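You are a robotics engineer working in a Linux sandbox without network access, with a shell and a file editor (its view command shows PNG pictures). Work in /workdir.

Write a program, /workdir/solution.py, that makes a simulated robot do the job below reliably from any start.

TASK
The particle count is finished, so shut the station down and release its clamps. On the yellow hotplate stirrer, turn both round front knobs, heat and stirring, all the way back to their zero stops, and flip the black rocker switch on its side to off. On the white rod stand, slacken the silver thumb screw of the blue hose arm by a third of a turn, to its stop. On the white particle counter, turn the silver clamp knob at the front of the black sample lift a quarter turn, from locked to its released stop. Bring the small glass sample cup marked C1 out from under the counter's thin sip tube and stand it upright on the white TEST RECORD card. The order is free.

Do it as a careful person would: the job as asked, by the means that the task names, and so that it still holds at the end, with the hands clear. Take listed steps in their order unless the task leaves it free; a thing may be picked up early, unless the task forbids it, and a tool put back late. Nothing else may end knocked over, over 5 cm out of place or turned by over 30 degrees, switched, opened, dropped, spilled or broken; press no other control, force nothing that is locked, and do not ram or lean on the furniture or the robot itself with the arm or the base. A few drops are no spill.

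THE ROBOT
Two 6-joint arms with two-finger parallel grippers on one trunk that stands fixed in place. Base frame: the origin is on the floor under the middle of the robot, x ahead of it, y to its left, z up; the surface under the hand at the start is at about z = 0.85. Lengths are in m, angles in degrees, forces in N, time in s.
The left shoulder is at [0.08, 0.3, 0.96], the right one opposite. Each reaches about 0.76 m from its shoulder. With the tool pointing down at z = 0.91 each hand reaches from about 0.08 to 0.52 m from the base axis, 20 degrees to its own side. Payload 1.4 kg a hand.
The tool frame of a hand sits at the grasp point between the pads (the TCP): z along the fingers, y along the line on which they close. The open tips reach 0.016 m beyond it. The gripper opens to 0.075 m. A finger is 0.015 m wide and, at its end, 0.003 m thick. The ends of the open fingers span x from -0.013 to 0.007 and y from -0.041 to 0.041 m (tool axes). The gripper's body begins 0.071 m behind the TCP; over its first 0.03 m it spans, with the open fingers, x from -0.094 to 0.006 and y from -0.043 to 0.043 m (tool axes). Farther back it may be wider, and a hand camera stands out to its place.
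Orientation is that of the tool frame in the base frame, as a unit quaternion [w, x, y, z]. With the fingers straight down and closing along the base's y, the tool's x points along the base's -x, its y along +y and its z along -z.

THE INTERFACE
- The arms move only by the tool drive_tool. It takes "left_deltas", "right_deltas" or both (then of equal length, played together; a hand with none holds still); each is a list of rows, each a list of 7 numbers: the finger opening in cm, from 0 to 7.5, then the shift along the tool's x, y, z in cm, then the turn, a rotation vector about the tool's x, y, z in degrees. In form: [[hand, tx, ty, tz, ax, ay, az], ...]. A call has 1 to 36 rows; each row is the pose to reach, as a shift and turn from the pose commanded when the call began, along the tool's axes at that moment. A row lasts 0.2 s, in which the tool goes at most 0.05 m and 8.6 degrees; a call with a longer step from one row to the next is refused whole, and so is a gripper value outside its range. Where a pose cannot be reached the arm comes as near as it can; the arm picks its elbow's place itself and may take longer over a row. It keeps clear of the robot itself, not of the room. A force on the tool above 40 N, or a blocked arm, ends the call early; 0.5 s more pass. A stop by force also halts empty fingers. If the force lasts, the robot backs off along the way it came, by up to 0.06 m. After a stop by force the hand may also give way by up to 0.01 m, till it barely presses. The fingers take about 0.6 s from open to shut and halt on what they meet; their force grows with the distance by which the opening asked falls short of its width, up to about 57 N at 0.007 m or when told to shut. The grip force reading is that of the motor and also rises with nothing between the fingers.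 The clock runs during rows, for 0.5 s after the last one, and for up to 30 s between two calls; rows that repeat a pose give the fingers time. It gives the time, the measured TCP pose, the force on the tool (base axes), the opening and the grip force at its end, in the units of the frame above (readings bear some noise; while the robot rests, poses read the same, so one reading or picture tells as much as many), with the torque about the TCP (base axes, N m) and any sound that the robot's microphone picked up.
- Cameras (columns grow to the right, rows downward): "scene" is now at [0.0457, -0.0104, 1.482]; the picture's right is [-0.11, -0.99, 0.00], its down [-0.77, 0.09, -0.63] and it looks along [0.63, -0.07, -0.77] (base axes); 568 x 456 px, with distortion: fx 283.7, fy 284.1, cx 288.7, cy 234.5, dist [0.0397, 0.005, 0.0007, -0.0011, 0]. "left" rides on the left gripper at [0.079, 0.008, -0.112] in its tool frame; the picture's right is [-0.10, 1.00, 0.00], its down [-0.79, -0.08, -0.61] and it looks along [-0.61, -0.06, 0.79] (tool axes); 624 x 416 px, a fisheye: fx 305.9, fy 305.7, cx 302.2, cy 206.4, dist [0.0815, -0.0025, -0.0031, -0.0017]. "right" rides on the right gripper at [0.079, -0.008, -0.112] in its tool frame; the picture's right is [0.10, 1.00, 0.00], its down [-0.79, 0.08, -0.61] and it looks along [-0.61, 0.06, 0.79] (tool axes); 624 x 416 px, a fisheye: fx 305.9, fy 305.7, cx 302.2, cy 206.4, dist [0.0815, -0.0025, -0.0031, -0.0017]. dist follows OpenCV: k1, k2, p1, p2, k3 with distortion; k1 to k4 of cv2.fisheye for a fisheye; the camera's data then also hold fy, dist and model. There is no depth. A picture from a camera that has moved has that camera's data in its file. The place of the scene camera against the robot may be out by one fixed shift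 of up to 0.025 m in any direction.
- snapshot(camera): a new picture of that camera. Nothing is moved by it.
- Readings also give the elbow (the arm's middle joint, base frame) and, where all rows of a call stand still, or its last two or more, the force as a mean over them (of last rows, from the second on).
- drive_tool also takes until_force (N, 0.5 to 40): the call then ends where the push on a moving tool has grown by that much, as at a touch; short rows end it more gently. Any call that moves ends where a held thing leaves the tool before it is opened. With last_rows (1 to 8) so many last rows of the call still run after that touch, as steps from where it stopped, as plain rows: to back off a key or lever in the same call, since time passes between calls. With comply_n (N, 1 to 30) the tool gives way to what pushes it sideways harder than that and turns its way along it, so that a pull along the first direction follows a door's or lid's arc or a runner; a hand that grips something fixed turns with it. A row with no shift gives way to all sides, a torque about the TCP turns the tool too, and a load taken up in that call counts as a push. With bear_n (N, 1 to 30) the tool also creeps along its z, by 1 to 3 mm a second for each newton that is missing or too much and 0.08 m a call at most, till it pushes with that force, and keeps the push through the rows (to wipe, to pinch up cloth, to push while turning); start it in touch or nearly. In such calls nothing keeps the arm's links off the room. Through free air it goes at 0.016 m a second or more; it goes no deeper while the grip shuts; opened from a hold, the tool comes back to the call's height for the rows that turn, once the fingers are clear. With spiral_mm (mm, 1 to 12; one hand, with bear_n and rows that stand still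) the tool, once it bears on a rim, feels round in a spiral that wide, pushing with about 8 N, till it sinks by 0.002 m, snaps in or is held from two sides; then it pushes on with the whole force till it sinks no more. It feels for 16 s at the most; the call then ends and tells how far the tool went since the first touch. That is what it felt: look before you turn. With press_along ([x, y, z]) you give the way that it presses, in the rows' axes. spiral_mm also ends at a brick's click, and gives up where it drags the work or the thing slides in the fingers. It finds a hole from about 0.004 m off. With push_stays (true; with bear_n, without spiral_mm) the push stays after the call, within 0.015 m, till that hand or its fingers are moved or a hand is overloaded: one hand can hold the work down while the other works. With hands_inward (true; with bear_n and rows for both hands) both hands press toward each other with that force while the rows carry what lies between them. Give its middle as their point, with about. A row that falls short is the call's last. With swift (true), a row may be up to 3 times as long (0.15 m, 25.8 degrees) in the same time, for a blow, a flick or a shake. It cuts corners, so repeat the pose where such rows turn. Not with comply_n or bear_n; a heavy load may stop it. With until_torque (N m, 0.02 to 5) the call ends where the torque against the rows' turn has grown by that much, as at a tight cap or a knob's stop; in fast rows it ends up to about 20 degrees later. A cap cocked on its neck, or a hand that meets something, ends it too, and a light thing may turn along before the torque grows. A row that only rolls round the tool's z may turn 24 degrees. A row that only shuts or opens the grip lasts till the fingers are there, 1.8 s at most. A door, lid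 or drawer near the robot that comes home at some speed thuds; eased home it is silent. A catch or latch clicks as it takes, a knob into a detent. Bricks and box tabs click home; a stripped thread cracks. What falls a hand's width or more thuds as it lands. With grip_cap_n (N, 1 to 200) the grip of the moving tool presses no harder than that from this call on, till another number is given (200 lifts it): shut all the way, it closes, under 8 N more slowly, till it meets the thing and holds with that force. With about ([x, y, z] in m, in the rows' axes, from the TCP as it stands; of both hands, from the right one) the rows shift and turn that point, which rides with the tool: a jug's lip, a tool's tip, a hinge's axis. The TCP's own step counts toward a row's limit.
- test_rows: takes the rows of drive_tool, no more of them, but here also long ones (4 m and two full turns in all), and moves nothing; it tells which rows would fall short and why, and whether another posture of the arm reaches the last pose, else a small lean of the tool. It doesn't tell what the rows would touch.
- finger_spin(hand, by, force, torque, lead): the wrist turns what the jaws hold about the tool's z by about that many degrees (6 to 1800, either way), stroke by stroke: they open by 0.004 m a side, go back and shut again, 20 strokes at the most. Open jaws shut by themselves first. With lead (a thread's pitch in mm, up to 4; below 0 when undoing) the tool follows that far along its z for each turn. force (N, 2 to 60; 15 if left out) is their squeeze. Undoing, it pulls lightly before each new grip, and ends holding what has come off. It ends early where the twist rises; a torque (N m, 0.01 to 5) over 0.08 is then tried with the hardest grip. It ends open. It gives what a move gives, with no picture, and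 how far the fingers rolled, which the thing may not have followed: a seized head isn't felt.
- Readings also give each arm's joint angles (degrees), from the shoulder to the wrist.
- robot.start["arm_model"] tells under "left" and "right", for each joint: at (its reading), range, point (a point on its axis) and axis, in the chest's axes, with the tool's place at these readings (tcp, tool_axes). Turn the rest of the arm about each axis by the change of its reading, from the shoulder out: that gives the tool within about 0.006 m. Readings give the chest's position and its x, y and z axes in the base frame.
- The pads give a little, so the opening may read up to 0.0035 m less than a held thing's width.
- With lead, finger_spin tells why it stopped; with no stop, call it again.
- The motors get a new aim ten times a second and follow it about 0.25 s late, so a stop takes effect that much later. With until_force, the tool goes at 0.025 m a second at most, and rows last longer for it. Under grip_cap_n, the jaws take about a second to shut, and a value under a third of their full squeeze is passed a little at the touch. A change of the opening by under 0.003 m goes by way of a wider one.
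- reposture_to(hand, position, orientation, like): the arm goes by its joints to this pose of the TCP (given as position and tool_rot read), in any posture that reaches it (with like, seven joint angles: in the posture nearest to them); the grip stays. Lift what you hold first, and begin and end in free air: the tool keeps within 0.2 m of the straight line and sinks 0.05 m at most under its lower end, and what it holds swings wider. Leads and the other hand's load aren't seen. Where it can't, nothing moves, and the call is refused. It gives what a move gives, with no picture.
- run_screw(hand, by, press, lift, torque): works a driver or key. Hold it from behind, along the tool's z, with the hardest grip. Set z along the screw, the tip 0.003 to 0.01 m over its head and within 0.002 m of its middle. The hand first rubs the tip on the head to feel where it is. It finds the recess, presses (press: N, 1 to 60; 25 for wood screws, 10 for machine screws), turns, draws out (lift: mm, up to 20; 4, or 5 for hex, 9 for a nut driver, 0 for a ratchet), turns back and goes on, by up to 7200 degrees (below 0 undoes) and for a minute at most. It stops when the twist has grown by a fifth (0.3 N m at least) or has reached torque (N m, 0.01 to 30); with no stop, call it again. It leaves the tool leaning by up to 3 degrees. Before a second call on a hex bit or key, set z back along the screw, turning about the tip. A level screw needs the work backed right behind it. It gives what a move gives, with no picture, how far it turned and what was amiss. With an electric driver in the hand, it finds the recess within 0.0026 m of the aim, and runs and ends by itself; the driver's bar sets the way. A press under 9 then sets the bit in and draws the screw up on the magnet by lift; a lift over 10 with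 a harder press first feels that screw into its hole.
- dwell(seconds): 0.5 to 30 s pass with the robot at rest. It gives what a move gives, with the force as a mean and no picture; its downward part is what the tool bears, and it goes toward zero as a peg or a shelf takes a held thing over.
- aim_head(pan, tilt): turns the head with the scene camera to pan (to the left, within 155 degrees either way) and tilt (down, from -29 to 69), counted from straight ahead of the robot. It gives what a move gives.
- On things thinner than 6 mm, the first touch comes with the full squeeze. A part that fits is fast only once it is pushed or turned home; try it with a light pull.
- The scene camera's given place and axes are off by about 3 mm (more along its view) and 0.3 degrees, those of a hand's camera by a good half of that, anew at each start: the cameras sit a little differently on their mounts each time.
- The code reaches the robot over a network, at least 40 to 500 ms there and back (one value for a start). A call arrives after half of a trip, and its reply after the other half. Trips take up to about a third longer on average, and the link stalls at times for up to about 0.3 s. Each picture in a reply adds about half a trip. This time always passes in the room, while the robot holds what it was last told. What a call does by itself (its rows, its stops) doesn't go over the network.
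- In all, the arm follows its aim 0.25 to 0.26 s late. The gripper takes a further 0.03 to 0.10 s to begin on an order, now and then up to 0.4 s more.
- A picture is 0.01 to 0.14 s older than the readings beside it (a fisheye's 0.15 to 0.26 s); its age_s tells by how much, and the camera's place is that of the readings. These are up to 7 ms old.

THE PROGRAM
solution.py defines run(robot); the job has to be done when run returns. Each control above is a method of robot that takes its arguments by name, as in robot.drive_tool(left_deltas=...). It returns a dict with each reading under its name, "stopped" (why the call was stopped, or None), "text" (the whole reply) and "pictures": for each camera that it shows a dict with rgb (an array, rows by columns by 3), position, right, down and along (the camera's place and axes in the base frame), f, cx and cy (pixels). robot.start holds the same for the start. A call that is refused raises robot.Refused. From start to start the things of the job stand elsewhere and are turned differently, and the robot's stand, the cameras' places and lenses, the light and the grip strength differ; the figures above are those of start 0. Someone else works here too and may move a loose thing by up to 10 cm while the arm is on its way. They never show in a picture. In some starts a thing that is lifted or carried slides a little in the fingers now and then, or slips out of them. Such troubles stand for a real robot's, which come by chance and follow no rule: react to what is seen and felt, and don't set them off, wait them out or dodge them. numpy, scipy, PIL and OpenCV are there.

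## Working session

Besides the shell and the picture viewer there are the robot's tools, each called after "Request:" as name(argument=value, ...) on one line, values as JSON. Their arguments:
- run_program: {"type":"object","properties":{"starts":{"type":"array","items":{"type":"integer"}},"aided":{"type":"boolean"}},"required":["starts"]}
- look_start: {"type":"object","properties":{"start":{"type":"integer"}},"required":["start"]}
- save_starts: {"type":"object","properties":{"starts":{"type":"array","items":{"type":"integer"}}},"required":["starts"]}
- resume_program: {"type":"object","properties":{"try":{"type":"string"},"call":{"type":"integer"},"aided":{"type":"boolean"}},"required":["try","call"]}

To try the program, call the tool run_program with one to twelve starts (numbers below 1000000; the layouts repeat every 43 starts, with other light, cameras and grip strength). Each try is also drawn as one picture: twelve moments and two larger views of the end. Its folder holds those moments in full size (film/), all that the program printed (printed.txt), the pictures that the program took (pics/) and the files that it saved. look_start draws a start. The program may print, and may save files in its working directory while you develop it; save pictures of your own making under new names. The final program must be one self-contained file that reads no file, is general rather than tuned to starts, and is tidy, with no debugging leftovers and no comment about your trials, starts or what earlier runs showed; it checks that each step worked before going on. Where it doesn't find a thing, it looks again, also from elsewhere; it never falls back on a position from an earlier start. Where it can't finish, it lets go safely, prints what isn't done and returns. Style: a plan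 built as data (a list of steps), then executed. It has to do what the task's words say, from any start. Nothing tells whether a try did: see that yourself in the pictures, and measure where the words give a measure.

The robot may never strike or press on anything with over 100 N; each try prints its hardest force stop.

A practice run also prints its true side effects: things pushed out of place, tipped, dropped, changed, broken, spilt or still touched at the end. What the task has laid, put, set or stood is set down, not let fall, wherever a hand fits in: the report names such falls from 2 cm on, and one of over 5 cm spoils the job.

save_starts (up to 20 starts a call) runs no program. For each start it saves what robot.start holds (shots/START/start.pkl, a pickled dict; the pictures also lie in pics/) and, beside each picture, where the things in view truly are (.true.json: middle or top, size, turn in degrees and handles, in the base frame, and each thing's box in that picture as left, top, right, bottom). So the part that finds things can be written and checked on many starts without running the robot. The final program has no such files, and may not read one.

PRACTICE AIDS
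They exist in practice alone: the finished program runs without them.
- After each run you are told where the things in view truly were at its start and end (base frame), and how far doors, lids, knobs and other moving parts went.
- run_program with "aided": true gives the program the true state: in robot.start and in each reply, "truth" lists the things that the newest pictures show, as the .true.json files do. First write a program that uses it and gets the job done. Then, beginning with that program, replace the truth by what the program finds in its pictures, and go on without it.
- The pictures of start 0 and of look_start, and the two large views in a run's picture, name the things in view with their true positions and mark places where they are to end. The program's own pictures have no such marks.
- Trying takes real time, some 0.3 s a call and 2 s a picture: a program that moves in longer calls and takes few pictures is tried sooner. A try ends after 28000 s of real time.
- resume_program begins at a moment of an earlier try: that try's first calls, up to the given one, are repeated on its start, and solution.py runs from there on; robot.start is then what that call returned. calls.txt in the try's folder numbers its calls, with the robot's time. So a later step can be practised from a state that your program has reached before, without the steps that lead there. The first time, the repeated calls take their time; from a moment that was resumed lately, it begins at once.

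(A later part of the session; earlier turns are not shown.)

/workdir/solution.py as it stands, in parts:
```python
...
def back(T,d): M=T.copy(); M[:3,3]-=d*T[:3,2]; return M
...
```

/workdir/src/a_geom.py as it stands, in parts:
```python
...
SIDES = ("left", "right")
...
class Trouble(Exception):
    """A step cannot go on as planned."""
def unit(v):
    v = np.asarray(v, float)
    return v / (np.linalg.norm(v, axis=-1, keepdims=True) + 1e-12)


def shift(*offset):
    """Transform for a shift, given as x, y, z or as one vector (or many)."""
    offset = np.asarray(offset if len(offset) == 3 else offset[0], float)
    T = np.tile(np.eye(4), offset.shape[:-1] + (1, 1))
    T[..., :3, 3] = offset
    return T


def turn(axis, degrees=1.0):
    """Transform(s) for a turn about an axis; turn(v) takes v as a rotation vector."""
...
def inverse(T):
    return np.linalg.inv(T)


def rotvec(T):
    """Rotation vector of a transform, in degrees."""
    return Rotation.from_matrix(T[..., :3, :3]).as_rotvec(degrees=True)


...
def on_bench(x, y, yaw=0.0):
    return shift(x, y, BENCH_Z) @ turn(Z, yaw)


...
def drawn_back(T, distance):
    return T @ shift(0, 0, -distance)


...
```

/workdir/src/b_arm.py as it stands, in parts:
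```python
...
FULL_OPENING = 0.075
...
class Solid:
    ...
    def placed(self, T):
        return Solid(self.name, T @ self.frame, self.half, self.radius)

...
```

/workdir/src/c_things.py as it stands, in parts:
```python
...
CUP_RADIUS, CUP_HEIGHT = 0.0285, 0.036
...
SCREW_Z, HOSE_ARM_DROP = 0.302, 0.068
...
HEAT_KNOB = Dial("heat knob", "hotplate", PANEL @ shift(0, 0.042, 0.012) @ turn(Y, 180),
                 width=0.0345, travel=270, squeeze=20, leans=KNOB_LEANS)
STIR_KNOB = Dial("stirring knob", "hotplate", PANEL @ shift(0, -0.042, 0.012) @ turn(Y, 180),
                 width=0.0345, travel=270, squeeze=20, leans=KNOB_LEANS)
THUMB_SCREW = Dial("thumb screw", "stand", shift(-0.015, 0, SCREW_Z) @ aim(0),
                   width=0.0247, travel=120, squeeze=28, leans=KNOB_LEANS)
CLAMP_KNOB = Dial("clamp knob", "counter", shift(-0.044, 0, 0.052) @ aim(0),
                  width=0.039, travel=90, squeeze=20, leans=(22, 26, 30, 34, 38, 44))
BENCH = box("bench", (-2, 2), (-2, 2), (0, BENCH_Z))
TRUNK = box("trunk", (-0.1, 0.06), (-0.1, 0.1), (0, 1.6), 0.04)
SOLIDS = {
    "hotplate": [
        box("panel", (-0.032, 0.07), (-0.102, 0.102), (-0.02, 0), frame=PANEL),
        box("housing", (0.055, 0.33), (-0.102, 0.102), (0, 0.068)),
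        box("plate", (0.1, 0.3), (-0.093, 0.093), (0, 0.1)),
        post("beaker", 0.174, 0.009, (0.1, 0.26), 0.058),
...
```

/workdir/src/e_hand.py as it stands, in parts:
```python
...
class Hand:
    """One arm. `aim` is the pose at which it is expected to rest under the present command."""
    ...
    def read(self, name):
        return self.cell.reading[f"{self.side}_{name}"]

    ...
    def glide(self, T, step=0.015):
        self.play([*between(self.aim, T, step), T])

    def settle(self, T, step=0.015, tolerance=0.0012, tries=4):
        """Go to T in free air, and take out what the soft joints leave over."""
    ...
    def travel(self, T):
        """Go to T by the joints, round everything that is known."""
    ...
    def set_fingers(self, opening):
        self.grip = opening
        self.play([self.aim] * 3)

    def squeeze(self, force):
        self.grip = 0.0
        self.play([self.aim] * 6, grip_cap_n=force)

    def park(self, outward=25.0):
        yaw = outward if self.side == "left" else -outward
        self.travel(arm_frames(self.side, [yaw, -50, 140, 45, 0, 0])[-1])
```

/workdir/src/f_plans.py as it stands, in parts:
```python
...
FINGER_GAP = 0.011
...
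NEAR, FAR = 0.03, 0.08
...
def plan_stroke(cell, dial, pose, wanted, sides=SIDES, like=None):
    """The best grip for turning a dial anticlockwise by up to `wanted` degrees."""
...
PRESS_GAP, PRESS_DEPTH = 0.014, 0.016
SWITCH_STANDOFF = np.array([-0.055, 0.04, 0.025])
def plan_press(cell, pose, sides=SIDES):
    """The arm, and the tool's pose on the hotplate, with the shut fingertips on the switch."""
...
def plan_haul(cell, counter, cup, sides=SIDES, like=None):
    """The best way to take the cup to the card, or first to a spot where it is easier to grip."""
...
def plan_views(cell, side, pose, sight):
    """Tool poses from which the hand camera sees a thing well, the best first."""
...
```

```bash
cd /workdir && cat >> src/c_things.py <<'E'
@dataclass
class Sight:
    """How to look at a thing: the fingers aim at `point` from `back` away, with this pitch and yaw."""
    point: tuple
    pitch: float
    yaw: float = 0.0
    back: float = 0.1


SIGHTS = {
    "hotplate": Sight((0.01, 0, 0.05), pitch=66),
    "stand": Sight((-0.015, 0.02, SCREW_Z), pitch=12, back=0.12),
    "counter": Sight((-0.035, 0.04, 0.05), pitch=45, back=0.11),
    "cup": Sight((0, 0, 0.03), pitch=52, back=0.12),
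    "card": Sight((0, 0, 0), pitch=80, back=0.11),
}


E
cat > src/g_cell.py <<'E'
# ---------------------------------------------------------------- the robot and what it knows

def levelled(pose, pivot):
    """A measured pose, turned upright about the tool, where the readings are truest."""
    up = pose[:3, 2]
    tilt = turn(unit(np.cross(up, Z)), np.degrees(np.arccos(np.clip(up[2], -1, 1))))
    return shift(pivot) @ tilt @ shift(-pivot) @ pose


class Cell:
    """The robot, its latest readings, and the places of the things found so far."""

    def __init__(self, robot):
        self.robot = robot
        self.reading = robot.start
        self.hands = {side: Hand(self, side) for side in SIDES}
        self.working = None
        self.place = {}
        self.screw_turned = 0.0

    def solids(self, side, places=None, without=()):
        """Everything that an arm has to keep clear of."""
        things = {**self.place, **(places or {})}
        return [BENCH, TRUNK] + [solid.placed(pose) for name, pose in things.items()
                                 for solid in SOLIDS[name] if solid.name not in without]

    def use(self, side):
        """The hand that is to work next; the other one is parked first."""
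        if self.working not in (None, side):
            self.hands[self.working].park()
        self.working = side
        return self.hands[side]

    def picture(self, camera):
        self.reading = self.robot.dwell(seconds=0.5)
        hand = self.hands.get(camera)
        return Picture(self.robot.snapshot(camera=camera)["pictures"][camera], hand)

    def measure(self, hand, name, search, guess=None, picture=None):
        """The pose of a thing as this hand's readings have it, and the picture that shows it."""
        picture = picture or self.picture(hand.side)
        pose = locate(picture, name, self.place[name] if guess is None else guess, search)
        self.place[name] = levelled(pose, hand.pose[:3, 3])
        return pose, picture

    def inspect(self, name, sides=SIDES):
        """Look at a thing with a hand camera, from one place after another until it is made out."""
        views = [(cost + 10 * (side != self.working), side, T) for side in sides
                 for cost, T in plan_views(self, side, self.place[name], SIGHTS[name])]
        for _, side, T in sorted(views, key=lambda view: view[0])[:4]:
            try:
                hand = self.use(side)
                hand.grip = FULL_OPENING
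                hand.travel(T)
                return self.measure(hand, name, WIDE)
            except Trouble as trouble:
                print(f"{trouble}; looking from elsewhere")
        raise Trouble(f"the {name} cannot be made out from close by")


E
cat > src/h_steps.py <<'E'
# ---------------------------------------------------------------- turning dials

TURN_STEP, OVERTURN = 15.0, 15.0


def close_in(cell, hand, name, pose, target):
    """From a short way off, measure a thing once more and bring the tool to `target` on it."""
    hand.settle(drawn_back(pose @ target, NEAR), tolerance=0.004)
    pose, _ = cell.measure(hand, name, FINE, pose)
    hand.settle(drawn_back(pose @ target, NEAR * 0.7), tolerance=0.002)
    hand.settle(pose @ target, step=0.008)
    return pose


def let_go(hand, opening):
    """Take the load off the arm, open the fingers and draw straight back."""
    hand.glide(hand.pose)
    hand.set_fingers(opening)
    hand.aim = hand.pose
    hand.glide(drawn_back(hand.aim, FAR - 0.01))


def lower_until_it_rests(hand, up, step, most):
    """Lower what the hand holds until it stops following; returns how far it went."""
    start = hand.pose[:3, 3]
    for _ in range(int(most / step) + 1):
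        before = hand.pose[:3, 3]
        hand.glide(shift(-step * up) @ hand.aim)
        if (before - hand.pose[:3, 3]) @ up < 0.3 * step and hand.lag @ up > 0.006:
            hand.glide(shift((hand.lag @ up) * up) @ hand.aim)
            return (start - hand.pose[:3, 3]) @ up
    raise Trouble("what the hand holds finds no rest")


def turn_once(cell, dial, wanted):
    """Grip a dial and turn it anticlockwise; returns the angle and whether a stop was felt."""
    stroke = plan_stroke(cell, dial, cell.place[dial.device], wanted)
    hand = cell.use(stroke.side)
    hand.grip = opening = dial.width + 2 * FINGER_GAP
    hand.travel(drawn_back(cell.place[dial.device] @ dial.frame @ stroke.grasp, FAR))
    pose, _ = cell.measure(hand, dial.device, MEDIUM)
    first, stroke = stroke, plan_stroke(cell, dial, pose, wanted, [hand.side], like=stroke.grasp)
    if np.linalg.norm(rotvec(inverse(first.grasp) @ stroke.grasp)) > 12:
        hand.travel(drawn_back(pose @ dial.frame @ stroke.grasp, FAR))
        pose, _ = cell.measure(hand, dial.device, MEDIUM)
    pose = close_in(cell, hand, dial.device, pose, dial.frame @ stroke.grasp)
    hand.squeeze(dial.squeeze)
    if abs(hand.opening - dial.width) > 0.005:
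        raise Trouble(f"the fingers missed the {dial.name}")
    up, start = pose[:3, 2], hand.pose[:3, 3]
    turned, lags = 0.0, []
    while turned < stroke.degrees:
        step = min(TURN_STEP, stroke.degrees - turned)
        axis = pose @ dial.frame
        poses = axis @ turn(Z, -step * np.array([1, 2, 3, 3]) / 3) @ inverse(axis) @ hand.aim
        hand.play(poses)
        turned += step
        lags.append(rotvec(hand.pose @ inverse(hand.aim)) @ axis[:3, 2])
        if dial is THUMB_SCREW and hand.lag @ up < -0.009:
            drop = lower_until_it_rests(hand, up, 0.015, 0.15) - 0
            break
    let_go(hand, opening)
    return turned, lags


def zero_knob(cell, dial):
    pose, picture = cell.inspect("hotplate")
    for _ in range(4):
        left = pointer_angle(picture, pose, dial)
        if left < 5:
            return
        turn_once(cell, dial, left + OVERTURN)
        pose, picture = cell.inspect("hotplate")
    raise Trouble(f"the {dial.name} does not reach zero")


def slacken_screw(cell):
    cell.inspect("stand")
    total = 0
    while total < 135:
        turned, _ = turn_once(cell, THUMB_SCREW, 60 if total < 40 else 135 - total + 5)
        total += turned
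        cell.inspect("stand")
    turn_once(cell, THUMB_SCREW, 30)


def release_clamp(cell):
    cell.inspect("counter")
    total = 0
    while total < 100:
        turned, _ = turn_once(cell, CLAMP_KNOB, max(105 - total, 25))
        total += turned
        cell.inspect("counter")


# ---------------------------------------------------------------- the switch

def switch_off(cell):
    side, touch = plan_press(cell, cell.place["hotplate"])
    hand = cell.use(side)
    hand.grip = 0.0
    hand.travel(cell.place["hotplate"] @ shift(SWITCH_STANDOFF) @ touch)
    pose, _ = cell.measure(hand, "hotplate", MEDIUM)
    hand.settle(pose @ shift(-0.02, PRESS_GAP + 0.006, 0.006) @ touch, tolerance=0.004)
    pose, _ = cell.measure(hand, "hotplate", FINE, pose)
    hand.settle(pose @ shift(0, PRESS_GAP, 0) @ touch, step=0.008)
    hand.glide(pose @ shift(0, -PRESS_DEPTH, 0) @ touch, step=0.004)
    hand.glide(pose @ shift(0, PRESS_GAP + 0.004, 0) @ touch, step=0.008)
    hand.glide(pose @ shift(SWITCH_STANDOFF) @ touch)
    cell.measure(hand, "hotplate", FINE, pose)
    cell.inspect("hotplate")


# ---------------------------------------------------------------- the cup

CUP_SQUEEZE = 14


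def haul_cup(cell):
    haul = plan_haul(cell, cell.place["counter"], cell.place["cup"])
    hand = cell.use(haul.side)
    cell.inspect("card", [hand.side])
    hand.grip = haul.opening
    hand.travel(drawn_back(shift(cell.place["cup"][:3, 3] - cell.place["counter"][:3, 3]) @ cell.place["counter"] @ haul.grasp, FAR))
    counter, picture = cell.measure(hand, "counter", MEDIUM)
    cup, _ = cell.measure(hand, "cup", MEDIUM, picture=picture)
    haul = plan_haul(cell, counter, cup, [hand.side], like=haul.grasp)
    hand.grip = haul.opening
    cup = shift(cup[:3, 3] - counter[:3, 3]) @ counter
    cup = close_in(cell, hand, "cup", cup, haul.grasp)
    cell.picture(hand.side)
    hand.squeeze(CUP_SQUEEZE)
    cell.picture(hand.side)
    for pose in haul.way[:-1]:
        hand.settle(pose @ haul.grasp, step=0.012, tolerance=0.002, tries=3)
        if abs(hand.opening - 2 * CUP_RADIUS) > 0.005:
            raise Trouble("the cup has left the fingers")
    cell.picture("scene")
    cell.picture(hand.side)
    hand.glide(shift(0, 0, 0.003) @ haul.way[-1] @ haul.grasp, step=0.004)
    lower_until_it_rests(hand, Z, 0.004, 0.03)
    let_go(hand, haul.opening)
    cell.place["cup"] = haul.way[-1]
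    return haul.on_card


def move_cup(cell):
    for _ in range(3):
        cell.inspect("counter")
        cell.inspect("cup")
        if haul_cup(cell):
            break
    cell.inspect("card")


E
cat > src/z_run.py <<'E'
# ---------------------------------------------------------------- the job

PLAN = [
    ("find the station", survey),
    ("turn the heat knob to zero", zero_knob, HEAT_KNOB),
    ("turn the stirring knob to zero", zero_knob, STIR_KNOB),
    ("switch the hotplate off", switch_off),
    ("slacken the thumb screw", slacken_screw),
    ("stand the cup on the card", move_cup),
    ("release the lift clamp", release_clamp),
]


def run(robot):
    cell = Cell(robot)
    for title, action, *arguments in PLAN:
        try:
            action(cell, *arguments)
        except Trouble as trouble:
            print(f"Not done: {title} ({trouble})")
            hand = cell.hands[cell.working]
            let_go(hand, FULL_OPENING)
    cell.hands[cell.working].park()
    cell.picture("scene")


E
cat > dev/aid_vision.py <<'E'
import pickle, time
WIDE, MEDIUM, FINE = 'wide', 'medium', 'fine'
TRUTH = {}
LOG = []
def absorb(r):
    for t in r.get('truth') or []: TRUTH[t['name']] = t
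def true_place(name):
    if name == 'hotplate':
        a, b = np.array(TRUTH['heat knob']['pivot']), np.array(TRUTH['stirring knob']['pivot']); ax = TRUTH['heat knob']['axis']
        return on_bench(*(a + b)[:2] / 2, TRUTH['yaw'] + 2.7)
    if name == 'stand':
        t = TRUTH['arm thumb screw']; return shift(np.array(t['centre']) - SCREW_Z * Z) @ turn(Z, TRUTH['yaw']) @ shift(0.015, 0, 0)
    if name == 'counter': return TRUTH['station'] @ shift(-0.085, -0.386, 0)
    if name == 'cup':
        t = TRUTH['sample cup']; return shift(*t['centre'][:2], t['foot_top_z'][0]) @ turn(Z, TRUTH['yaw'])
    t = TRUTH['test record card']; return on_bench(*t['centre'][:2], t['yaw'])
class Picture:
    def __init__(s, p, hand): s.p = p
def locate(picture, name, guess, search):
    T = true_place(name); LOG.append(dict(kind='locate', name=name, guess=guess, search=search, true=T)); return T
def pointer_angle(picture, pose, dial): return TRUTH[dial.name]['now']
def survey(cell):
    absorb(cell.robot.start)
    t = TRUTH['arm thumb screw']; TRUTH['yaw'] = np.degrees(np.arctan2(-t['axis'][1], -t['axis'][0])); TRUTH['station'] = on_bench(*t['pivot'][:2], TRUTH['yaw'])
    for hand in cell.hands.values():
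        hand.glide(shift(0, 0, 0.08) @ hand.aim, 0.03); hand.park()
    cell.picture('scene')
    for n in SOLIDS: cell.place[n] = true_place(n)
    for n in ('card',):
        t = cell.place[n]; cell.place[n] = t
E
cat > dev/aid_wrap.py <<'E'

class Spy:
    def __init__(s, r): s.r = r; s.start = r.start; s.Refused = r.Refused; s.n = 0
    def __getattr__(s, k):
        f = getattr(s.r, k)
        def g(**kw):
            out = f(**kw); s.n += 1; absorb(out)
            e = dict(kind=k, n=s.n, kw=kw, out={a: b for a, b in out.items() if a != 'pictures'}, where=[x.name for x in traceback.extract_stack()[-7:-1]])
            if k == 'snapshot':
                e['opening'] = {sd: s.last[sd + '_opening'] for sd in SIDES}; e['reading'] = s.last
                print('   pic', s.n, kw['camera'], {n[:6]: (t.get('now'), t['centre']) for n, t in TRUTH.items() if n in WATCH and any(u['name'] == n for u in out.get('truth') or [])} if VERBOSE else '')
            else: s.last = e['out']
            if out.get('stopped'): print('STOPPED', s.n, out['stopped'])
            for l in out.get('text', '').split('\n'):
                if 'sound' in l or 'heard' in l or 'short' in l: print('  !', s.n, l)
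            LOG.append(e); return out
        return g
import traceback
VERBOSE = True
WATCH = ['heat knob', 'stirring knob', 'arm thumb screw', 'sample cup', 'lift clamp knob', 'stirrer power switch']
_play = Hand.play
def play(self, poses, **kw):
    try: _play(self, poses, **kw)
    finally:
        w = [x.name for x in traceback.extract_stack()[-4:-1]]
        print('%3d %6.1f %s %-44s lag %s rot %s op %.1f F %s M %s' % (self.cell.robot.n, self.cell.reading['time'], self.side[0], '>'.join(w)[-44:], np.round(1000 * self.lag, 1), np.round(rotvec(inverse(self.aim) @ self.pose), 1), 1000 * self.opening, self.read('wrist_force'), self.read('ft_torque')))
Hand.play = play
_run = run
def run(robot):
    try: _run(Spy(robot))
    finally: pickle.dump(LOG, open('log.pkl', 'wb'))
E
cat > dev/mkaid.sh <<'E'
cd /workdir; cat src/a_geom.py src/b_arm.py src/c_things.py dev/aid_vision.py src/e_hand.py src/f_plans.py src/g_cell.py src/h_steps.py src/z_run.py dev/aid_wrap.py > solution.py; python -m pyflakes solution.py 2>/dev/null; python -c "import solution"
E
sh dev/mkaid.sh
```

```text
(no output)
```

Request:
run_program(starts=[0], aided=true)

```text
start 0: the program ran to its end; ended at 271 s after 186 calls; force stops 0; side effects: none; picture: runs/008_start0/film.png
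truly, at the start (base frame, m): heat knob middle [0.548, 0.191, 0.901], turned to 120.0 degrees (shut 0.0, open 270.0); stirring knob middle [0.551, 0.107, 0.901], turned to 135.0 degrees (shut 0.0, open 270.0); arm thumb screw middle [0.655, -0.008, 1.152], turned to 0.0 degrees (shut 0.0, open 120.0); sample cup middle [0.573, -0.287, 0.892], turned -170.0 degrees; test record card middle [0.43, -0.197, 0.851], turned 148.0 degrees; sample lift middle [0.584, -0.352, 0.884], slid to -0.0 (shut 0.0, open 0.035); control key middle [0.513, -0.542, 0.873], slid to -0.0 (shut 0.0, open 0.003); shift key middle [0.533, -0.549, 0.874], slid to -0.0 (shut 0.0, open 0.003); caps lock key middle [0.551, -0.541, 0.876], slid to -0.0 (shut 0.0, open 0.003); function key middle [0.516, -0.563, 0.873], slid to -0.0 (shut 0.0, open 0.003); tab key middle [0.57, -0.537, 0.878], slid to -0.0 (shut 0.0, open 0.003); grave key middle [0.588, -0.53, 0.88], slid to -0.0 (shut 0.0, open 0.003); system key middle [0.518, -0.582, 0.873], slid to -0.0 (shut 0.0, open 0.003); escape key middle [0.605, -0.527, 0.882], slid to -0.0 (shut 0.0, open 0.003); letter a key middle [0.554, -0.567, 0.876], slid to -0.0 (shut 0.0, open 0.003); letter z key middle [0.537, -0.579, 0.874], slid to -0.0 (shut 0.0, open 0.003)
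truly, at the end (base frame, m): heat knob middle [0.548, 0.191, 0.901], turned to 0.1 degrees (shut 0.0, open 270.0); stirring knob middle [0.551, 0.107, 0.901], turned to 0.1 degrees (shut 0.0, open 270.0); arm thumb screw middle [0.655, -0.007, 1.152], turned to -0.0 degrees (shut 0.0, open 120.0); lift clamp knob middle [0.543, -0.394, 0.902], turned to 90.0 degrees (shut 0.0, open 90.0); sample cup middle [0.43, -0.195, 0.87], turned -169.0 degrees; test record card middle [0.427, -0.199, 0.851], turned 148.0 degrees; control key middle [0.513, -0.542, 0.873], slid to -0.0 (shut 0.0, open 0.003); function key middle [0.516, -0.563, 0.873], slid to -0.0 (shut 0.0, open 0.003); shift key middle [0.533, -0.549, 0.874], slid to -0.0 (shut 0.0, open 0.003); system key middle [0.518, -0.582, 0.873], slid to -0.0 (shut 0.0, open 0.003); sample lift middle [0.584, -0.352, 0.884], slid to -0.0 (shut 0.0, open 0.035); caps lock key middle [0.551, -0.541, 0.876], slid to -0.0 (shut 0.0, open 0.003); alt key middle [0.521, -0.6, 0.873], slid to -0.0 (shut 0.0, open 0.003); letter z key middle [0.537, -0.579, 0.874], slid to -0.0 (shut 0.0, open 0.003); tab key middle [0.57, -0.537, 0.878], slid to -0.0 (shut 0.0, open 0.003); letter a key middle [0.554, -0.567, 0.876], slid to -0.0 (shut 0.0, open 0.003)
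truly, parts that move: heat knob turns from 0 (shut) to 270 (open) degrees: 120 at the start, -0 to 120 on the way, 0.1 at the end; stirring knob turns from 0 (shut) to 270 (open) degrees: 135 at the start, -0 to 135 on the way, 0.1 at the end; arm thumb screw turns from 0 (shut) to 120 (open) degrees: 0 at the start, 0 to 1.6 on the way, -0 at the end; sample lift slides from 0 (shut) to 35 (open) mm: -0 at the start, -0 to -0 on the way, -0 at the end; control key slides from 0 (shut) to 3 (open) mm: -0 at the start, -0 to -0 on the way, -0 at the end; shift key slides from 0 (shut) to 3 (open) mm: -0 at the start, -0 to -0 on the way, -0 at the end; caps lock key slides from 0 (shut) to 3 (open) mm: -0 at the start, -0 to -0 on the way, -0 at the end; function key slides from 0 (shut) to 3 (open) mm: -0 at the start, -0 to -0 on the way, -0 at the end
e                        lag [ 0.1  0.1 -0.2] rot [ 0.4 -0.1  0. ] op 61.4 F [-1.7, 0.9, 0.2] M [-0.02, -0.05, 0.03]
170  249.6 r release_clamp>turn_once>squeeze              lag [ 0.6 -1.8 -8.8] rot [ 1.6 -0.6  0.9] op 42.4 F [-1.2, -0.6, 0.0] M [0.0, 0.15, 0.03]
171  251.1 r run>release_clamp>turn_once                  lag [ 0.1 -1.3 -7.4] rot [0.2 0.3 1.5] op 42.4 F [-4.4, 0.7, -0.1] M [0.03, -0.15, 0.0]
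172  252.5 r run>release_clamp>turn_once                  lag [-0.7 -1.  -6.4] rot [-0.3  0.9  1.1] op 42.4 F [-0.8, -0.8, -0.7] M [-0.04, -0.1, -0.01]
173  254.0 r run>release_clamp>turn_once                  lag [-0.9 -0.3 -6. ] rot [-0.6  0.9  0.8] op 42.4 F [-0.4, -2.4, -0.7] M [-0.01, -0.16, 0.07]
174  255.4 r run>release_clamp>turn_once                  lag [-1.1 -0.1 -5.7] rot [-1.1  1.   0.6] op 42.4 F [1.5, -3.4, 0.2] M [0.16, -0.01, 0.26]
175  256.9 r run>release_clamp>turn_once                  lag [-0.8  0.6 -5.9] rot [-1.1  1.1  0.3] op 42.5 F [-0.2, -1.4, 1.4] M [0.08, -0.04, 0.27]
176  258.3 r run>release_clamp>turn_once                  lag [-0.6  1.4 -5.7] rot [-1.3  1.  -0.3] op 42.5 F [3.0, -2.9, 0.2] M [0.06, 0.2, 0.22]
177  259.8 r run>release_clamp>turn_once                  lag [ 0.   3.7 -3.5] rot [-1.7  0.6  2.7] op 43.6 F [-2.2, -1.0, 3.0] M [0.51, 0.09, 0.02]
178  260.8 r turn_once>let_go>glide                       lag [ 0.  -0.3 -0.2] rot [0.1 0.2 0.2] op 43.6 F [-5.3, 0.6, 1.2] M [0.06, -0.13, 0.03]
179  262.2 r turn_once>let_go>set_fingers                 lag [ 0.7 -0.5  0.5] rot [ 0.2 -0.2  0.2] op 60.7 F [-2.4, -0.1, 1.5] M [0.02, 0.04, 0.0]
180  264.1 r turn_once>let_go>glide                       lag [ 4.2 -0.5 -1.9] rot [-0.1 -0.3 -0.2] op 60.7 F [4.7, -1.0, -2.4] M [-0.01, -0.09, 0.06]
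181  266.2 r release_clamp>inspect>travel                 lag [-2.   2.2 -3.9] rot [ 0.3  0.8 -0.1] op 74.7 F [2.4, 0.3, -1.1] M [-0.01, -0.06, -0.04]
   pic 183 right {'heat k': (0.1, [0.548, 0.191, 0.901]), 'stirri': (0.1, [0.551, 0.107, 0.901]), 'arm th': (-0.0, [0.655, -0.007, 1.152]), 'sample': (None, [0.43, -0.195, 0.87]), 'lift c': (90.0, [0.543, -0.394, 0.902])}
184  270.0 r run>park>travel                              lag [ 1.6 -4.   7.7] rot [-0.1 -1.4  0.6] op 74.7 F [1.9, 0.9, 2.3] M [-0.05, -0.05, -0.11]
   pic 186 scene {'heat k': (0.1, [0.548, 0.191, 0.901]), 'stirri': (0.1, [0.551, 0.107, 0.901]), 'arm th': (-0.0, [0.655, -0.007, 1.152]), 'sample': (None, [0.43, -0.195, 0.87]), 'lift c': (90.0, [0.543, -0.394, 0.902])}
```

```bash
cd /workdir && cut -c1-170 runs/008_start0/printed.txt | sed -e 's/  */ /g' | grep -v "^ pic" | sed -n 1,112p | cut -c1-150
```

```text
 1 1.4 l run>survey>glide lag [-0.6 1.1 -5.2] rot [0.1 0.9 0. ] op 74.6 F [-0.5, -0.8, -1.2] M [-0.02, -0.06, 0.0]
 2 4.1 l survey>park>travel lag [-0.5 -1.2 5.7] rot [ 0.2 -0.8 -0.2] op 74.6 F [1.6, -3.1, 2.4] M [0.0, 0.03, 0.01]
 3 5.5 r run>survey>glide lag [-1.5 0.1 -5.6] rot [ 0. 0.8 -0. ] op 74.8 F [-0.7, 0.2, -2.0] M [0.0, -0.05, -0.02]
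 4 8.2 r survey>park>travel lag [2.4 0.4 5.5] rot [ 0.2 -0.8 0.2] op 74.8 F [1.2, 0.9, 2.2] M [-0.02, 0.07, 0.01]
 7 13.1 l zero_knob>inspect>travel lag [-1.5 0.9 -1.4] rot [ 0.5 -0.2 0. ] op 74.6 F [-5.4, 2.1, -1.9] M [-0.01, -0.01, -0.05]
 10 17.6 l zero_knob>turn_once>travel lag [ 3.6 0.8 -5.8] rot [ 0.8 1.2 -0.3] op 55.9 F [4.1, -1.7, 2.3] M [-0.01, 0.09, 0.07]
 13 20.5 l close_in>settle>glide lag [-0.6 -3.7 14.6] rot [-1.6 -0.8 0.2] op 55.9 F [0.2, -1.3, 2.8] M [0.01, 0.06, 0.08]
 14 21.8 l close_in>settle>glide lag [-0.5 0.6 -1.8] rot [ 0.1 -0.3 -0.1] op 55.9 F [-1.4, 0.1, 1.7] M [0.02, 0.02, 0.03]
 17 24.1 l close_in>settle>glide lag [-2.7 0.4 -6.4] rot [1.1 0.5 0.2] op 55.9 F [-3.6, 1.1, -0.2] M [0.0, 0.06, 0.02]
 18 25.1 l close_in>settle>glide lag [-0.4 -0.7 -5.3] rot [0.6 0.2 0.1] op 55.9 F [-1.4, 0.3, -0.5] M [-0.03, 0.05, 0.05]
 19 26.2 l close_in>settle>glide lag [ 2.1 0.5 -1.5] rot [-0.1 0.2 0.1] op 55.9 F [2.1, -0.5, -0.6] M [-0.01, 0.07, 0.0]
 20 27.2 l close_in>settle>glide lag [1.4 0.7 0.7] rot [-0.3 -0.1 0.1] op 55.9 F [4.7, -2.8, 0.7] M [0.01, 0.05, 0.06]
 21 28.7 l close_in>settle>glide lag [-0.7 -1.3 10.7] rot [-1.1 -0.8 -0.2] op 55.9 F [-6.8, 0.8, -1.1] M [0.02, -0.01, 0.02]
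 22 29.9 l close_in>settle>glide lag [-1.4 1.5 -1.7] rot [ 0.3 0.1 -0.3] op 55.9 F [-3.9, 0.2, -0.4] M [0.05, 0.01, 0.06]
 23 31.0 l close_in>settle>glide lag [-0.1 0.9 -1.2] rot [ 0.2 0.1 -0. ] op 55.9 F [-3.1, 0.2, -0.4] M [0.01, 0.0, 0.01]
 24 32.0 l close_in>settle>glide lag [ 1.5 -0.2 -0.1] rot [-0.1 -0.1 -0.1] op 55.9 F [-5.2, 0.8, -1.3] M [-0.01, -0.02, 0.03]
 25 35.6 l zero_knob>turn_once>squeeze lag [-1.9 -1.1 -1.4] rot [0.7 0.1 0.1] op 30.6 F [-1.7, -0.2, 0.4] M [-0.04, 0.08, -0.04]
 26 37.1 l run>zero_knob>turn_once lag [-0.7 -0.8 -0.2] rot [-0.1 0.1 1. ] op 30.6 F [-3.6, 1.3, 0.1] M [0.05, -0.06, -0.01]
 27 38.5 l run>zero_knob>turn_once lag [ 0.4 -0.5 1.1] rot [-0.5 -0.1 0.8] op 30.6 F [-5.5, 2.7, -0.1] M [0.08, -0.07, -0.03]
 28 40.0 l run>zero_knob>turn_once lag [ 1.3 -0.3 2.2] rot [-0.6 -0.6 1. ] op 30.6 F [-1.5, -0.6, 1.9] M [0.14, -0.19, 0.0]
 29 41.4 l run>zero_knob>turn_once lag [2.4 0.3 3.2] rot [-0.9 -0.5 1.1] op 30.6 F [2.5, -1.7, 2.6] M [0.13, -0.08, 0.03]
 30 43.4 l run>zero_knob>turn_once lag [2.8 1.4 4. ] rot [-0.7 -0.8 0.8] op 30.3 F [-1.8, -1.0, 1.6] M [0.18, -0.11, 0.07]
 31 44.8 l run>zero_knob>turn_once lag [3.4 2.5 4.6] rot [-0.8 -1.1 1.1] op 30.2 F [3.1, -0.8, 4.4] M [0.22, -0.07, 0.07]
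 32 46.3 l run>zero_knob>turn_once lag [3.2 3.4 5.1] rot [-0.6 -1.4 0.7] op 30.2 F [3.1, -1.3, 4.4] M [0.17, -0.03, 0.05]
 33 48.2 l run>zero_knob>turn_once lag [2.4 3.7 4.9] rot [-0.2 -1.7 0.6] op 30.2 F [-1.0, 0.8, 3.0] M [0.08, -0.17, 0.0]
 34 49.7 l run>zero_knob>turn_once lag [1.1 3.5 3.9] rot [-0.2 -1.3 1.9] op 30.3 F [3.3, 0.7, 4.2] M [0.16, -0.05, -0.2]
 35 50.7 l turn_once>let_go>glide lag [ 0.1 0.3 -0.1] rot [-0.1 -0.3 0.2] op 30.3 F [-6.1, 1.1, -0.5] M [-0.04, -0.13, 0.06]
 36 52.2 l turn_once>let_go>set_fingers lag [ 0.1 -0.1 0.1] rot [ 0. -0.2 0.2] op 56.0 F [-0.7, 0.1, 1.0] M [0.03, 0.07, -0.01]
 37 54.0 l turn_once>let_go>glide lag [ 1. 0.7 -10.8] rot [-0.8 0.4 0.1] op 56.0 F [0.3, 1.0, -2.5] M [0.0, -0.05, -0.05]
 38 56.9 l zero_knob>inspect>travel lag [ 0.2 0.7 11.6] rot [ 0.3 -0.9 -0.8] op 74.7 F [0.6, -0.3, 0.7] M [0.0, 0.01, 0.03]
 41 59.4 l zero_knob>inspect>travel lag [ 0.6 -0.6 3.6] rot [-0.1 -0.1 0.3] op 74.7 F [-2.1, 0.6, 0.8] M [-0.05, 0.02, 0.03]
 44 64.2 l zero_knob>turn_once>travel lag [ -0.7 -0.5 -13. ] rot [ 1.3 0.8 -0.1] op 55.9 F [5.3, -3.3, 1.8] M [-0.01, 0.07, 0.03]
 47 67.1 l close_in>settle>glide lag [-1.4 -2.7 14. ] rot [-1. -0.9 0.3] op 55.9 F [-1.5, 0.7, 2.0] M [0.02, 0.08, -0.02]
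 48 68.1 l close_in>settle>glide lag [ 1.4 0.2 -1.5] rot [-0.4 0. 0.2] op 55.9 F [-1.5, 0.4, 1.2] M [0.01, 0.0, 0.01]
 51 70.5 l close_in>settle>glide lag [-0.1 -0.1 0.3] rot [-0.3 0.1 0.2] op 55.9 F [0.2, -0.2, 1.2] M [0.07, 0.05, 0.01]
 52 72.0 l close_in>settle>glide lag [-1.6 0.2 0.2] rot [ 0.4 -0. -0.1] op 55.9 F [-1.9, 0.7, 1.9] M [0.07, 0.05, 0.05]
 53 73.0 l close_in>settle>glide lag [ 0.7 0.6 -1.8] rot [ 0.2 -0.1 -0.2] op 55.9 F [-5.3, 2.4, -0.6] M [-0.02, 0.03, 0.05]
 54 74.0 l close_in>settle>glide lag [ 0.2 -0.4 -2.6] rot [ 0.1 0. -0.1] op 55.9 F [0.1, 0.0, 1.0] M [-0.01, 0.1, -0.02]
 55 75.1 l close_in>settle>glide lag [ 0.4 0.1 -2.3] rot [ 0.1 0. -0.1] op 55.9 F [-0.5, 1.1, -0.8] M [-0.07, 0.01, 0.02]
 56 78.7 l zero_knob>turn_once>squeeze lag [-0.6 0.4 -0.1] rot [0.1 0.1 0.1] op 30.9 F [-5.7, 2.9, 0.0] M [-0.05, -0.18, 0.0]
 57 80.1 l run>zero_knob>turn_once lag [0.6 0.7 0.9] rot [-0.5 0. 0.8] op 30.9 F [-9.4, 5.6, -0.3] M [0.01, -0.09, -0.06]
 58 81.6 l run>zero_knob>turn_once lag [1.8 1. 2.3] rot [-0.9 -0.5 0.7] op 30.9 F [-1.6, 0.2, -0.1] M [0.08, -0.09, -0.08]
 59 83.0 l run>zero_knob>turn_once lag [2.8 2.1 3.6] rot [-1.4 -0.4 0.7] op 30.8 F [0.6, -0.8, 1.3] M [0.06, -0.07, -0.03]
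 60 84.5 l run>zero_knob>turn_once lag [3.3 2.9 4.3] rot [-1.5 -0.9 0.7] op 30.8 F [-0.5, 0.6, 1.1] M [0.2, -0.11, 0.01]
 61 85.9 l run>zero_knob>turn_once lag [3.5 3.8 4.5] rot [-1.7 -1.4 0.6] op 30.8 F [4.7, -3.6, 2.8] M [0.22, 0.01, 0.08]
 62 87.8 l run>zero_knob>turn_once lag [3.3 5.4 5. ] rot [-1.3 -1.7 0.7] op 30.8 F [5.4, -2.7, 2.7] M [0.21, 0.03, 0.04]
 63 89.3 l run>zero_knob>turn_once lag [2.8 6.3 5.4] rot [-1.2 -1.7 0.8] op 30.7 F [4.0, -1.5, 3.8] M [0.19, -0.03, 0.09]
 64 91.2 l run>zero_knob>turn_once lag [1.6 7.3 5.1] rot [-0.9 -1.8 0.8] op 30.2 F [3.0, -0.8, 2.7] M [0.19, 0.05, 0.07]
 65 92.7 l run>zero_knob>turn_once lag [0.5 7.4 4.6] rot [-0.7 -2. 1.1] op 30.4 F [6.3, -2.3, 3.7] M [0.25, 0.16, -0.04]
 66 94.1 l run>zero_knob>turn_once lag [-1.2 6.3 2.9] rot [-0.4 -1.6 1.4] op 30.5 F [3.6, -1.1, 3.7] M [0.14, 0.07, -0.09]
 67 95.2 l turn_once>let_go>glide lag [0.2 0.8 0.4] rot [ 0.1 -0.2 0.2] op 30.5 F [3.0, -0.6, 2.2] M [-0.02, 0.03, -0.01]
 68 96.6 l turn_once>let_go>set_fingers lag [0.4 1.2 0.2] rot [ 0.1 -0.2 0.2] op 56.4 F [0.2, -0.1, 0.9] M [-0.02, 0.03, -0.01]
 69 98.5 l turn_once>let_go>glide lag [-0.3 1.4 -8.1] rot [-1. 0.2 0.3] op 56.4 F [-1.8, 1.2, -2.9] M [-0.04, -0.05, -0.01]
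 70 101.7 l zero_knob>inspect>travel lag [-2. -2.1 11.3] rot [-0.2 -1.4 -0.3] op 75.0 F [-6.1, 1.6, -3.6] M [0.0, -0.04, 0.02]
 73 108.0 l run>switch_off>travel lag [-0.9 -0.4 2.4] rot [-0. 0.2 0.1] op 0.0 F [3.3, 1.8, 0.2] M [-0.05, -0.02, -0.02]
 76 111.0 l switch_off>settle>glide lag [-2.9 1.7 -2.9] rot [ 0.6 0.5 -0.2] op 0.0 F [-5.9, -1.6, 0.1] M [-0.05, 0.05, 0.0]
 77 112.0 l switch_off>settle>glide lag [ 4. -0.2 2.2] rot [-0.1 -0.7 0.3] op 0.0 F [5.1, 2.0, 1.3] M [-0.02, 0.03, -0.04]
 78 113.1 l switch_off>settle>glide lag [ 1.5 -0.6 -0.2] rot [-0.1 -0.1 -0.3] op 0.0 F [1.3, 1.6, 1.0] M [-0.07, 0.02, -0.03]
 81 115.8 l switch_off>settle>glide lag [-1.9 -1.2 1.1] rot [0.1 0.1 0.4] op 0.0 F [-5.8, -0.8, 0.3] M [0.02, -0.05, 0.0]
 82 116.9 l switch_off>settle>glide lag [ 0.2 -0.8 -0.5] rot [ 0.1 0.1 -0.2] op 0.0 F [-7.5, -0.3, -0.5] M [-0.01, -0.03, -0.04]
 83 119.3 l run>switch_off>glide lag [ 4.7 15.1 -6.6] rot [-1.9 -0. -0.2] op 0.0 F [4.3, 2.6, 0.9] M [-0.04, 0.05, -0.02]
 84 121.1 l run>switch_off>glide lag [ 1.6 -0.3 -1.2] rot [-0.6 0.2 -0.1] op 0.0 F [-7.2, -1.4, -0.8] M [0.04, -0.01, 0.07]
 85 123.0 l run>switch_off>glide lag [ 2.9 -2.7 -13.6] rot [-0.3 1.1 -1.1] op 0.0 F [4.9, 0.4, -0.1] M [0.04, 0.08, 0.06]
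 88 128.0 l switch_off>inspect>travel lag [-3.8 2.6 8.2] rot [ 0.5 -1.4 0.5] op 74.7 F [-5.8, 1.6, -2.5] M [-0.05, -0.03, -0.03]
 91 132.1 l slacken_screw>inspect>travel lag [ 4.1 -1.9 -10.3] rot [-0.3 1.1 0.5] op 74.7 F [2.7, -0.9, 0.1] M [-0.06, -0.01, -0.05]
 94 136.1 l slacken_screw>turn_once>travel lag [-2.1 5. 14.2] rot [-1.1 -0.7 -0.7] op 48.0 F [-1.1, 2.1, -1.6] M [-0.02, -0.11, -0.09]
 97 139.2 l close_in>settle>glide lag [-1.9 -4.3 -1.3] rot [-0.1 -0.3 0.2] op 50.8 F [-0.5, -1.4, -0.6] M [-0.06, -0.04, 0.07]
 98 141.2 l close_in>settle>glide lag [ 0.9 0.1 -5. ] rot [0.4 0.6 0.4] op 48.2 F [3.4, -3.8, 1.8] M [0.02, 0.09, 0.03]
 99 142.7 l close_in>settle>glide lag [ 1.8 -0.1 -1.8] rot [ 0.2 -0. -0. ] op 47.7 F [2.8, -3.7, 4.1] M [0.04, 0.11, 0.05]
102 145.1 l close_in>settle>glide lag [-3.2 0.3 8.9] rot [-0.5 -0.8 -0.6] op 46.6 F [-4.8, 4.0, -1.3] M [-0.06, 0.0, 0.01]
103 146.1 l close_in>settle>glide lag [0.2 1.7 0.2] rot [-0.2 0. -0. ] op 46.6 F [-3.2, 1.1, 0.6] M [-0.03, -0.05, 0.02]
104 147.6 l close_in>settle>glide lag [-1.6 -0.9 -1.1] rot [-0. 0.2 0.2] op 46.6 F [-5.7, 4.8, -2.5] M [0.02, -0.02, 0.02]
105 148.6 l close_in>settle>glide lag [ 0.2 0. -0.4] rot [ 0.3 -0. 0.2] op 46.6 F [-1.9, 0.2, 0.7] M [0.03, -0.01, 0.02]
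106 152.3 l slacken_screw>turn_once>squeeze lag [-0.2 -1.3 -2.8] rot [0.4 0.4 0.2] op 0.0 F [-5.5, 2.7, -1.2] M [0.02, -0.02, 0.0]
Not done: slacken the thumb screw (the fingers missed the thumb screw)
107 153.3 l run>let_go>glide lag [ 0. -0.1 -0.1] rot [ 0.3 0.1 -0.1] op 0.0 F [-1.7, 0.7, 0.3] M [0.03, 0.01, -0.03]
108 155.1 l run>let_go>set_fingers lag [0.1 1. 2.7] rot [-0.4 -0.1 -0.2] op 75.0 F [-1.0, -0.2, 1.4] M [0.03, 0.03, 0.01]
109 157.0 l run>let_go>glide lag [ 7.8 0.2 -15.8] rot [1.1 1.1 1.1] op 75.0 F [5.0, -4.5, 1.3] M [0.06, 0.04, -0.02]
 ! 110 left hand out of reach, approached as far as the arm can: row 19 (row 19: the arm would meet the robot's body; short by 0.007 m and 1.0 degrees
110 161.5 l use>park>travel lag [ 4.5 -0.5 4.2] rot [ 0.5 -1.7 0.4] op 75.0 F [0.1, 0.3, -0.1] M [0.07, -0.08, -0.03]
111 164.0 r move_cup>inspect>travel lag [-3.9 0.9 -1. ] rot [-0.3 0.5 0.4] op 74.8 F [-5.0, 0.4, -2.0] M [0.01, 0.04, -0.03]
114 166.9 r move_cup>inspect>travel lag [4.2 0.7 3.3] rot [-0.3 -1.2 -1. ] op 74.8 F [-4.2, -0.2, -1.6] M [0.02, -0.03, 0.04]
117 173.7 r haul_cup>inspect>travel lag [-1.8 -1.1 0.7] rot [-0. -0.3 0.9] op 74.8 F [-2.0, -2.3, 0.0] M [0.04, -0.07, -0.02]
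120 180.3 r move_cup>haul_cup>travel lag [ 0.5 4.2 -6. ] rot [-0.4 1.1 -1.1] op 74.8 F [3.4, 1.7, -0.6] M [0.02, 0.07, 0.02]
123 183.9 r close_in>settle>glide lag [-5. -2.9 3.8] rot [ 0.5 -0.3 0.5] op 74.8 F [-5.0, -0.2, -0.3] M [0.0, 0.04, -0.04]
124 184.9 r close_in>settle>glide lag [ 0.3 -0.9 0.3] rot [ 0.4 -0.4 0.2] op 74.8 F [-4.7, -0.1, -0.1] M [0.01, 0.1, -0.03]
127 187.3 r close_in>settle>glide lag [ 0.6 1.9 -0. ] rot [-0.4 0.2 -0.3] op 74.8 F [-4.8, -0.6, 0.1] M [0.04, 0.05, -0.03]
128 188.3 r close_in>settle>glide lag [0.7 0.5 0.3] rot [-0.1 0. -0.1] op 74.8 F [-3.2, -0.4, 0.5] M [0.0, 0.06, 0.02]
129 189.8 r close_in>settle>glide lag [ 0.1 -0.4 0.3] rot [0.2 0. 0.1] op 74.8 F [-3.5, 0.4, 0.1] M [0.02, 0.07, -0.06]
132 194.3 r move_cup>haul_cup>squeeze lag [ 1.7 -0.2 1.2] rot [ 0. -0.1 0.1] op 55.2 F [-3.8, -1.1, -0.1] M [0.02, -0.03, -0.07]
135 196.7 r haul_cup>settle>glide lag [ 1.8 -0.3 -0.5] rot [ 0. -0.2 0. ] op 55.2 F [-0.5, 0.3, 0.8] M [-0.04, -0.02, -0.03]
136 198.9 r haul_cup>settle>glide lag [-1.6 -0.9 -6.3] rot [-0.2 0.8 -0.4] op 55.2 F [3.7, 0.0, -0.2] M [0.01, 0.0, 0.05]
137 200.0 r haul_cup>settle>glide lag [-1.8 -0.7 -2.8] rot [-0.3 0.5 -0. ] op 55.2 F [0.6, -0.1, -1.7] M [0.03, -0.04, 0.08]
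138 201.0 r haul_cup>settle>glide lag [-1. -0.8 -0.4] rot [ 0.2 0.1 -0.1] op 55.2 F [1.9, -0.9, -0.2] M [-0.01, 0.01, 0.07]
139 202.1 r haul_cup>settle>glide lag [ 5.5 0.6 13.5] rot [-0.1 -1.6 0.3] op 55.2 F [-0.3, -1.4, 1.7] M [0.0, 0.08, 0.07]
140 203.3 r haul_cup>settle>glide lag [-0.7 -0.1 -1.8] rot [ 0.3 -0.1 0.3] op 55.2 F [0.4, -0.5, 1.2] M [0.01, -0.05, -0.01]
141 206.1 r haul_cup>settle>glide lag [-0.1 2.2 -5.2] rot [-0.3 0.4 -0.1] op 55.2 F [3.8, 0.7, -1.5] M [0.05, -0.02, 0.06]
142 207.2 r haul_cup>settle>glide lag [-1.5 -0.2 -2.3] rot [-0.1 0.5 -0.1] op 55.2 F [1.6, 0.0, -1.9] M [0.06, -0.05, 0.01]
143 208.2 r haul_cup>settle>glide lag [-2. -1.2 -1.9] rot [ 0.4 0.3 -0.2] op 55.2 F [-0.2, -0.6, -2.4] M [0.06, -0.03, 0.0]
148 212.3 r move_cup>haul_cup>glide lag [3.8 1.2 9.7] rot [-0.3 -1. 0.6] op 55.2 F [-0.6, 0.2, 1.8] M [-0.03, 0.05, -0.02]
149 213.4 r haul_cup>lower_until_it_rests>glide lag [2.9 0.9 7.3] rot [-0.2 -0.9 0.5] op 55.2 F [1.0, 0.6, 2.4] M [0.01, 0.06, 0.02]
150 214.4 r haul_cup>lower_until_it_rests>glide lag [3.4 1.5 7.7] rot [-0.2 -0.8 0.4] op 55.2 F [0.4, 0.2, 1.9] M [0.04, 0.09, 0.0]
151 215.4 r haul_cup>lower_until_it_rests>glide lag [ 6.7 2.4 11.4] rot [-0.5 -1.6 0.8] op 55.2 F [0.1, 0.1, 1.7] M [0.0, 0.1, 0.07]
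152 216.5 r haul_cup>lower_until_it_rests>glide lag [ 1. -0.2 0. ] rot [-0.1 -0.4 0.2] op 55.2 F [1.6, 0.8, -2.8] M [0.06, -0.1, 0.03]
153 217.5 r haul_cup>let_go>glide lag [ 0.4 -0.8 0.5] rot [-0. -0. -0.] op 55.2 F [1.7, 0.6, -2.6] M [0.01, 0.0, -0.03]
154 219.0 r haul_cup>let_go>set_fingers lag [ 0.4 -0.7 0.5] rot [-0. -0. -0.] op 74.8 F [1.9, 1.0, -1.2] M [-0.01, 0.05, -0.04]
155 220.8 r haul_cup>let_go>glide lag [1.8 1. 4.4] rot [-0.7 -0.9 0.4] op 74.8 F [2.7, 0.1, -0.2] M [0.07, 0.01, 0.02]
156 226.3 r move_cup>inspect>travel lag [ 0.3 -0.8 2.2] rot [-0. 0.5 0.5] op 74.8 F [-2.5, -1.7, -1.4] M [-0.04, -0.05, 0.02]
159 232.6 r release_clamp>inspect>travel lag [ 0.8 1. -4.1] rot [-0.1 1. -0.3] op 74.8 F [2.5, -0.1, 0.5] M [-0.06, 0.06, -0.02]
162 239.0 r release_clamp>turn_once>travel lag [ 1. -2. 4.9] rot [-0.6 -1.1 -0.5] op 63.1 F [0.3, -1.0, 2.8] M [0.01, 0.08, -0.02]
165 242.6 r close_in>settle>glide lag [-2.2 0.3 -0. ] rot [-0.2 0.4 0.1] op 61.3 F [-2.4, 1.3, 1.1] M [0.01, 0.04, 0.06]
168 244.9 r close_in>settle>glide lag [-1.6 -0.1 -0.4] rot [-0.2 0.1 0.3] op 61.3 F [-3.9, 0.6, 1.6] M [-0.01, 0.02, 0.04]
```

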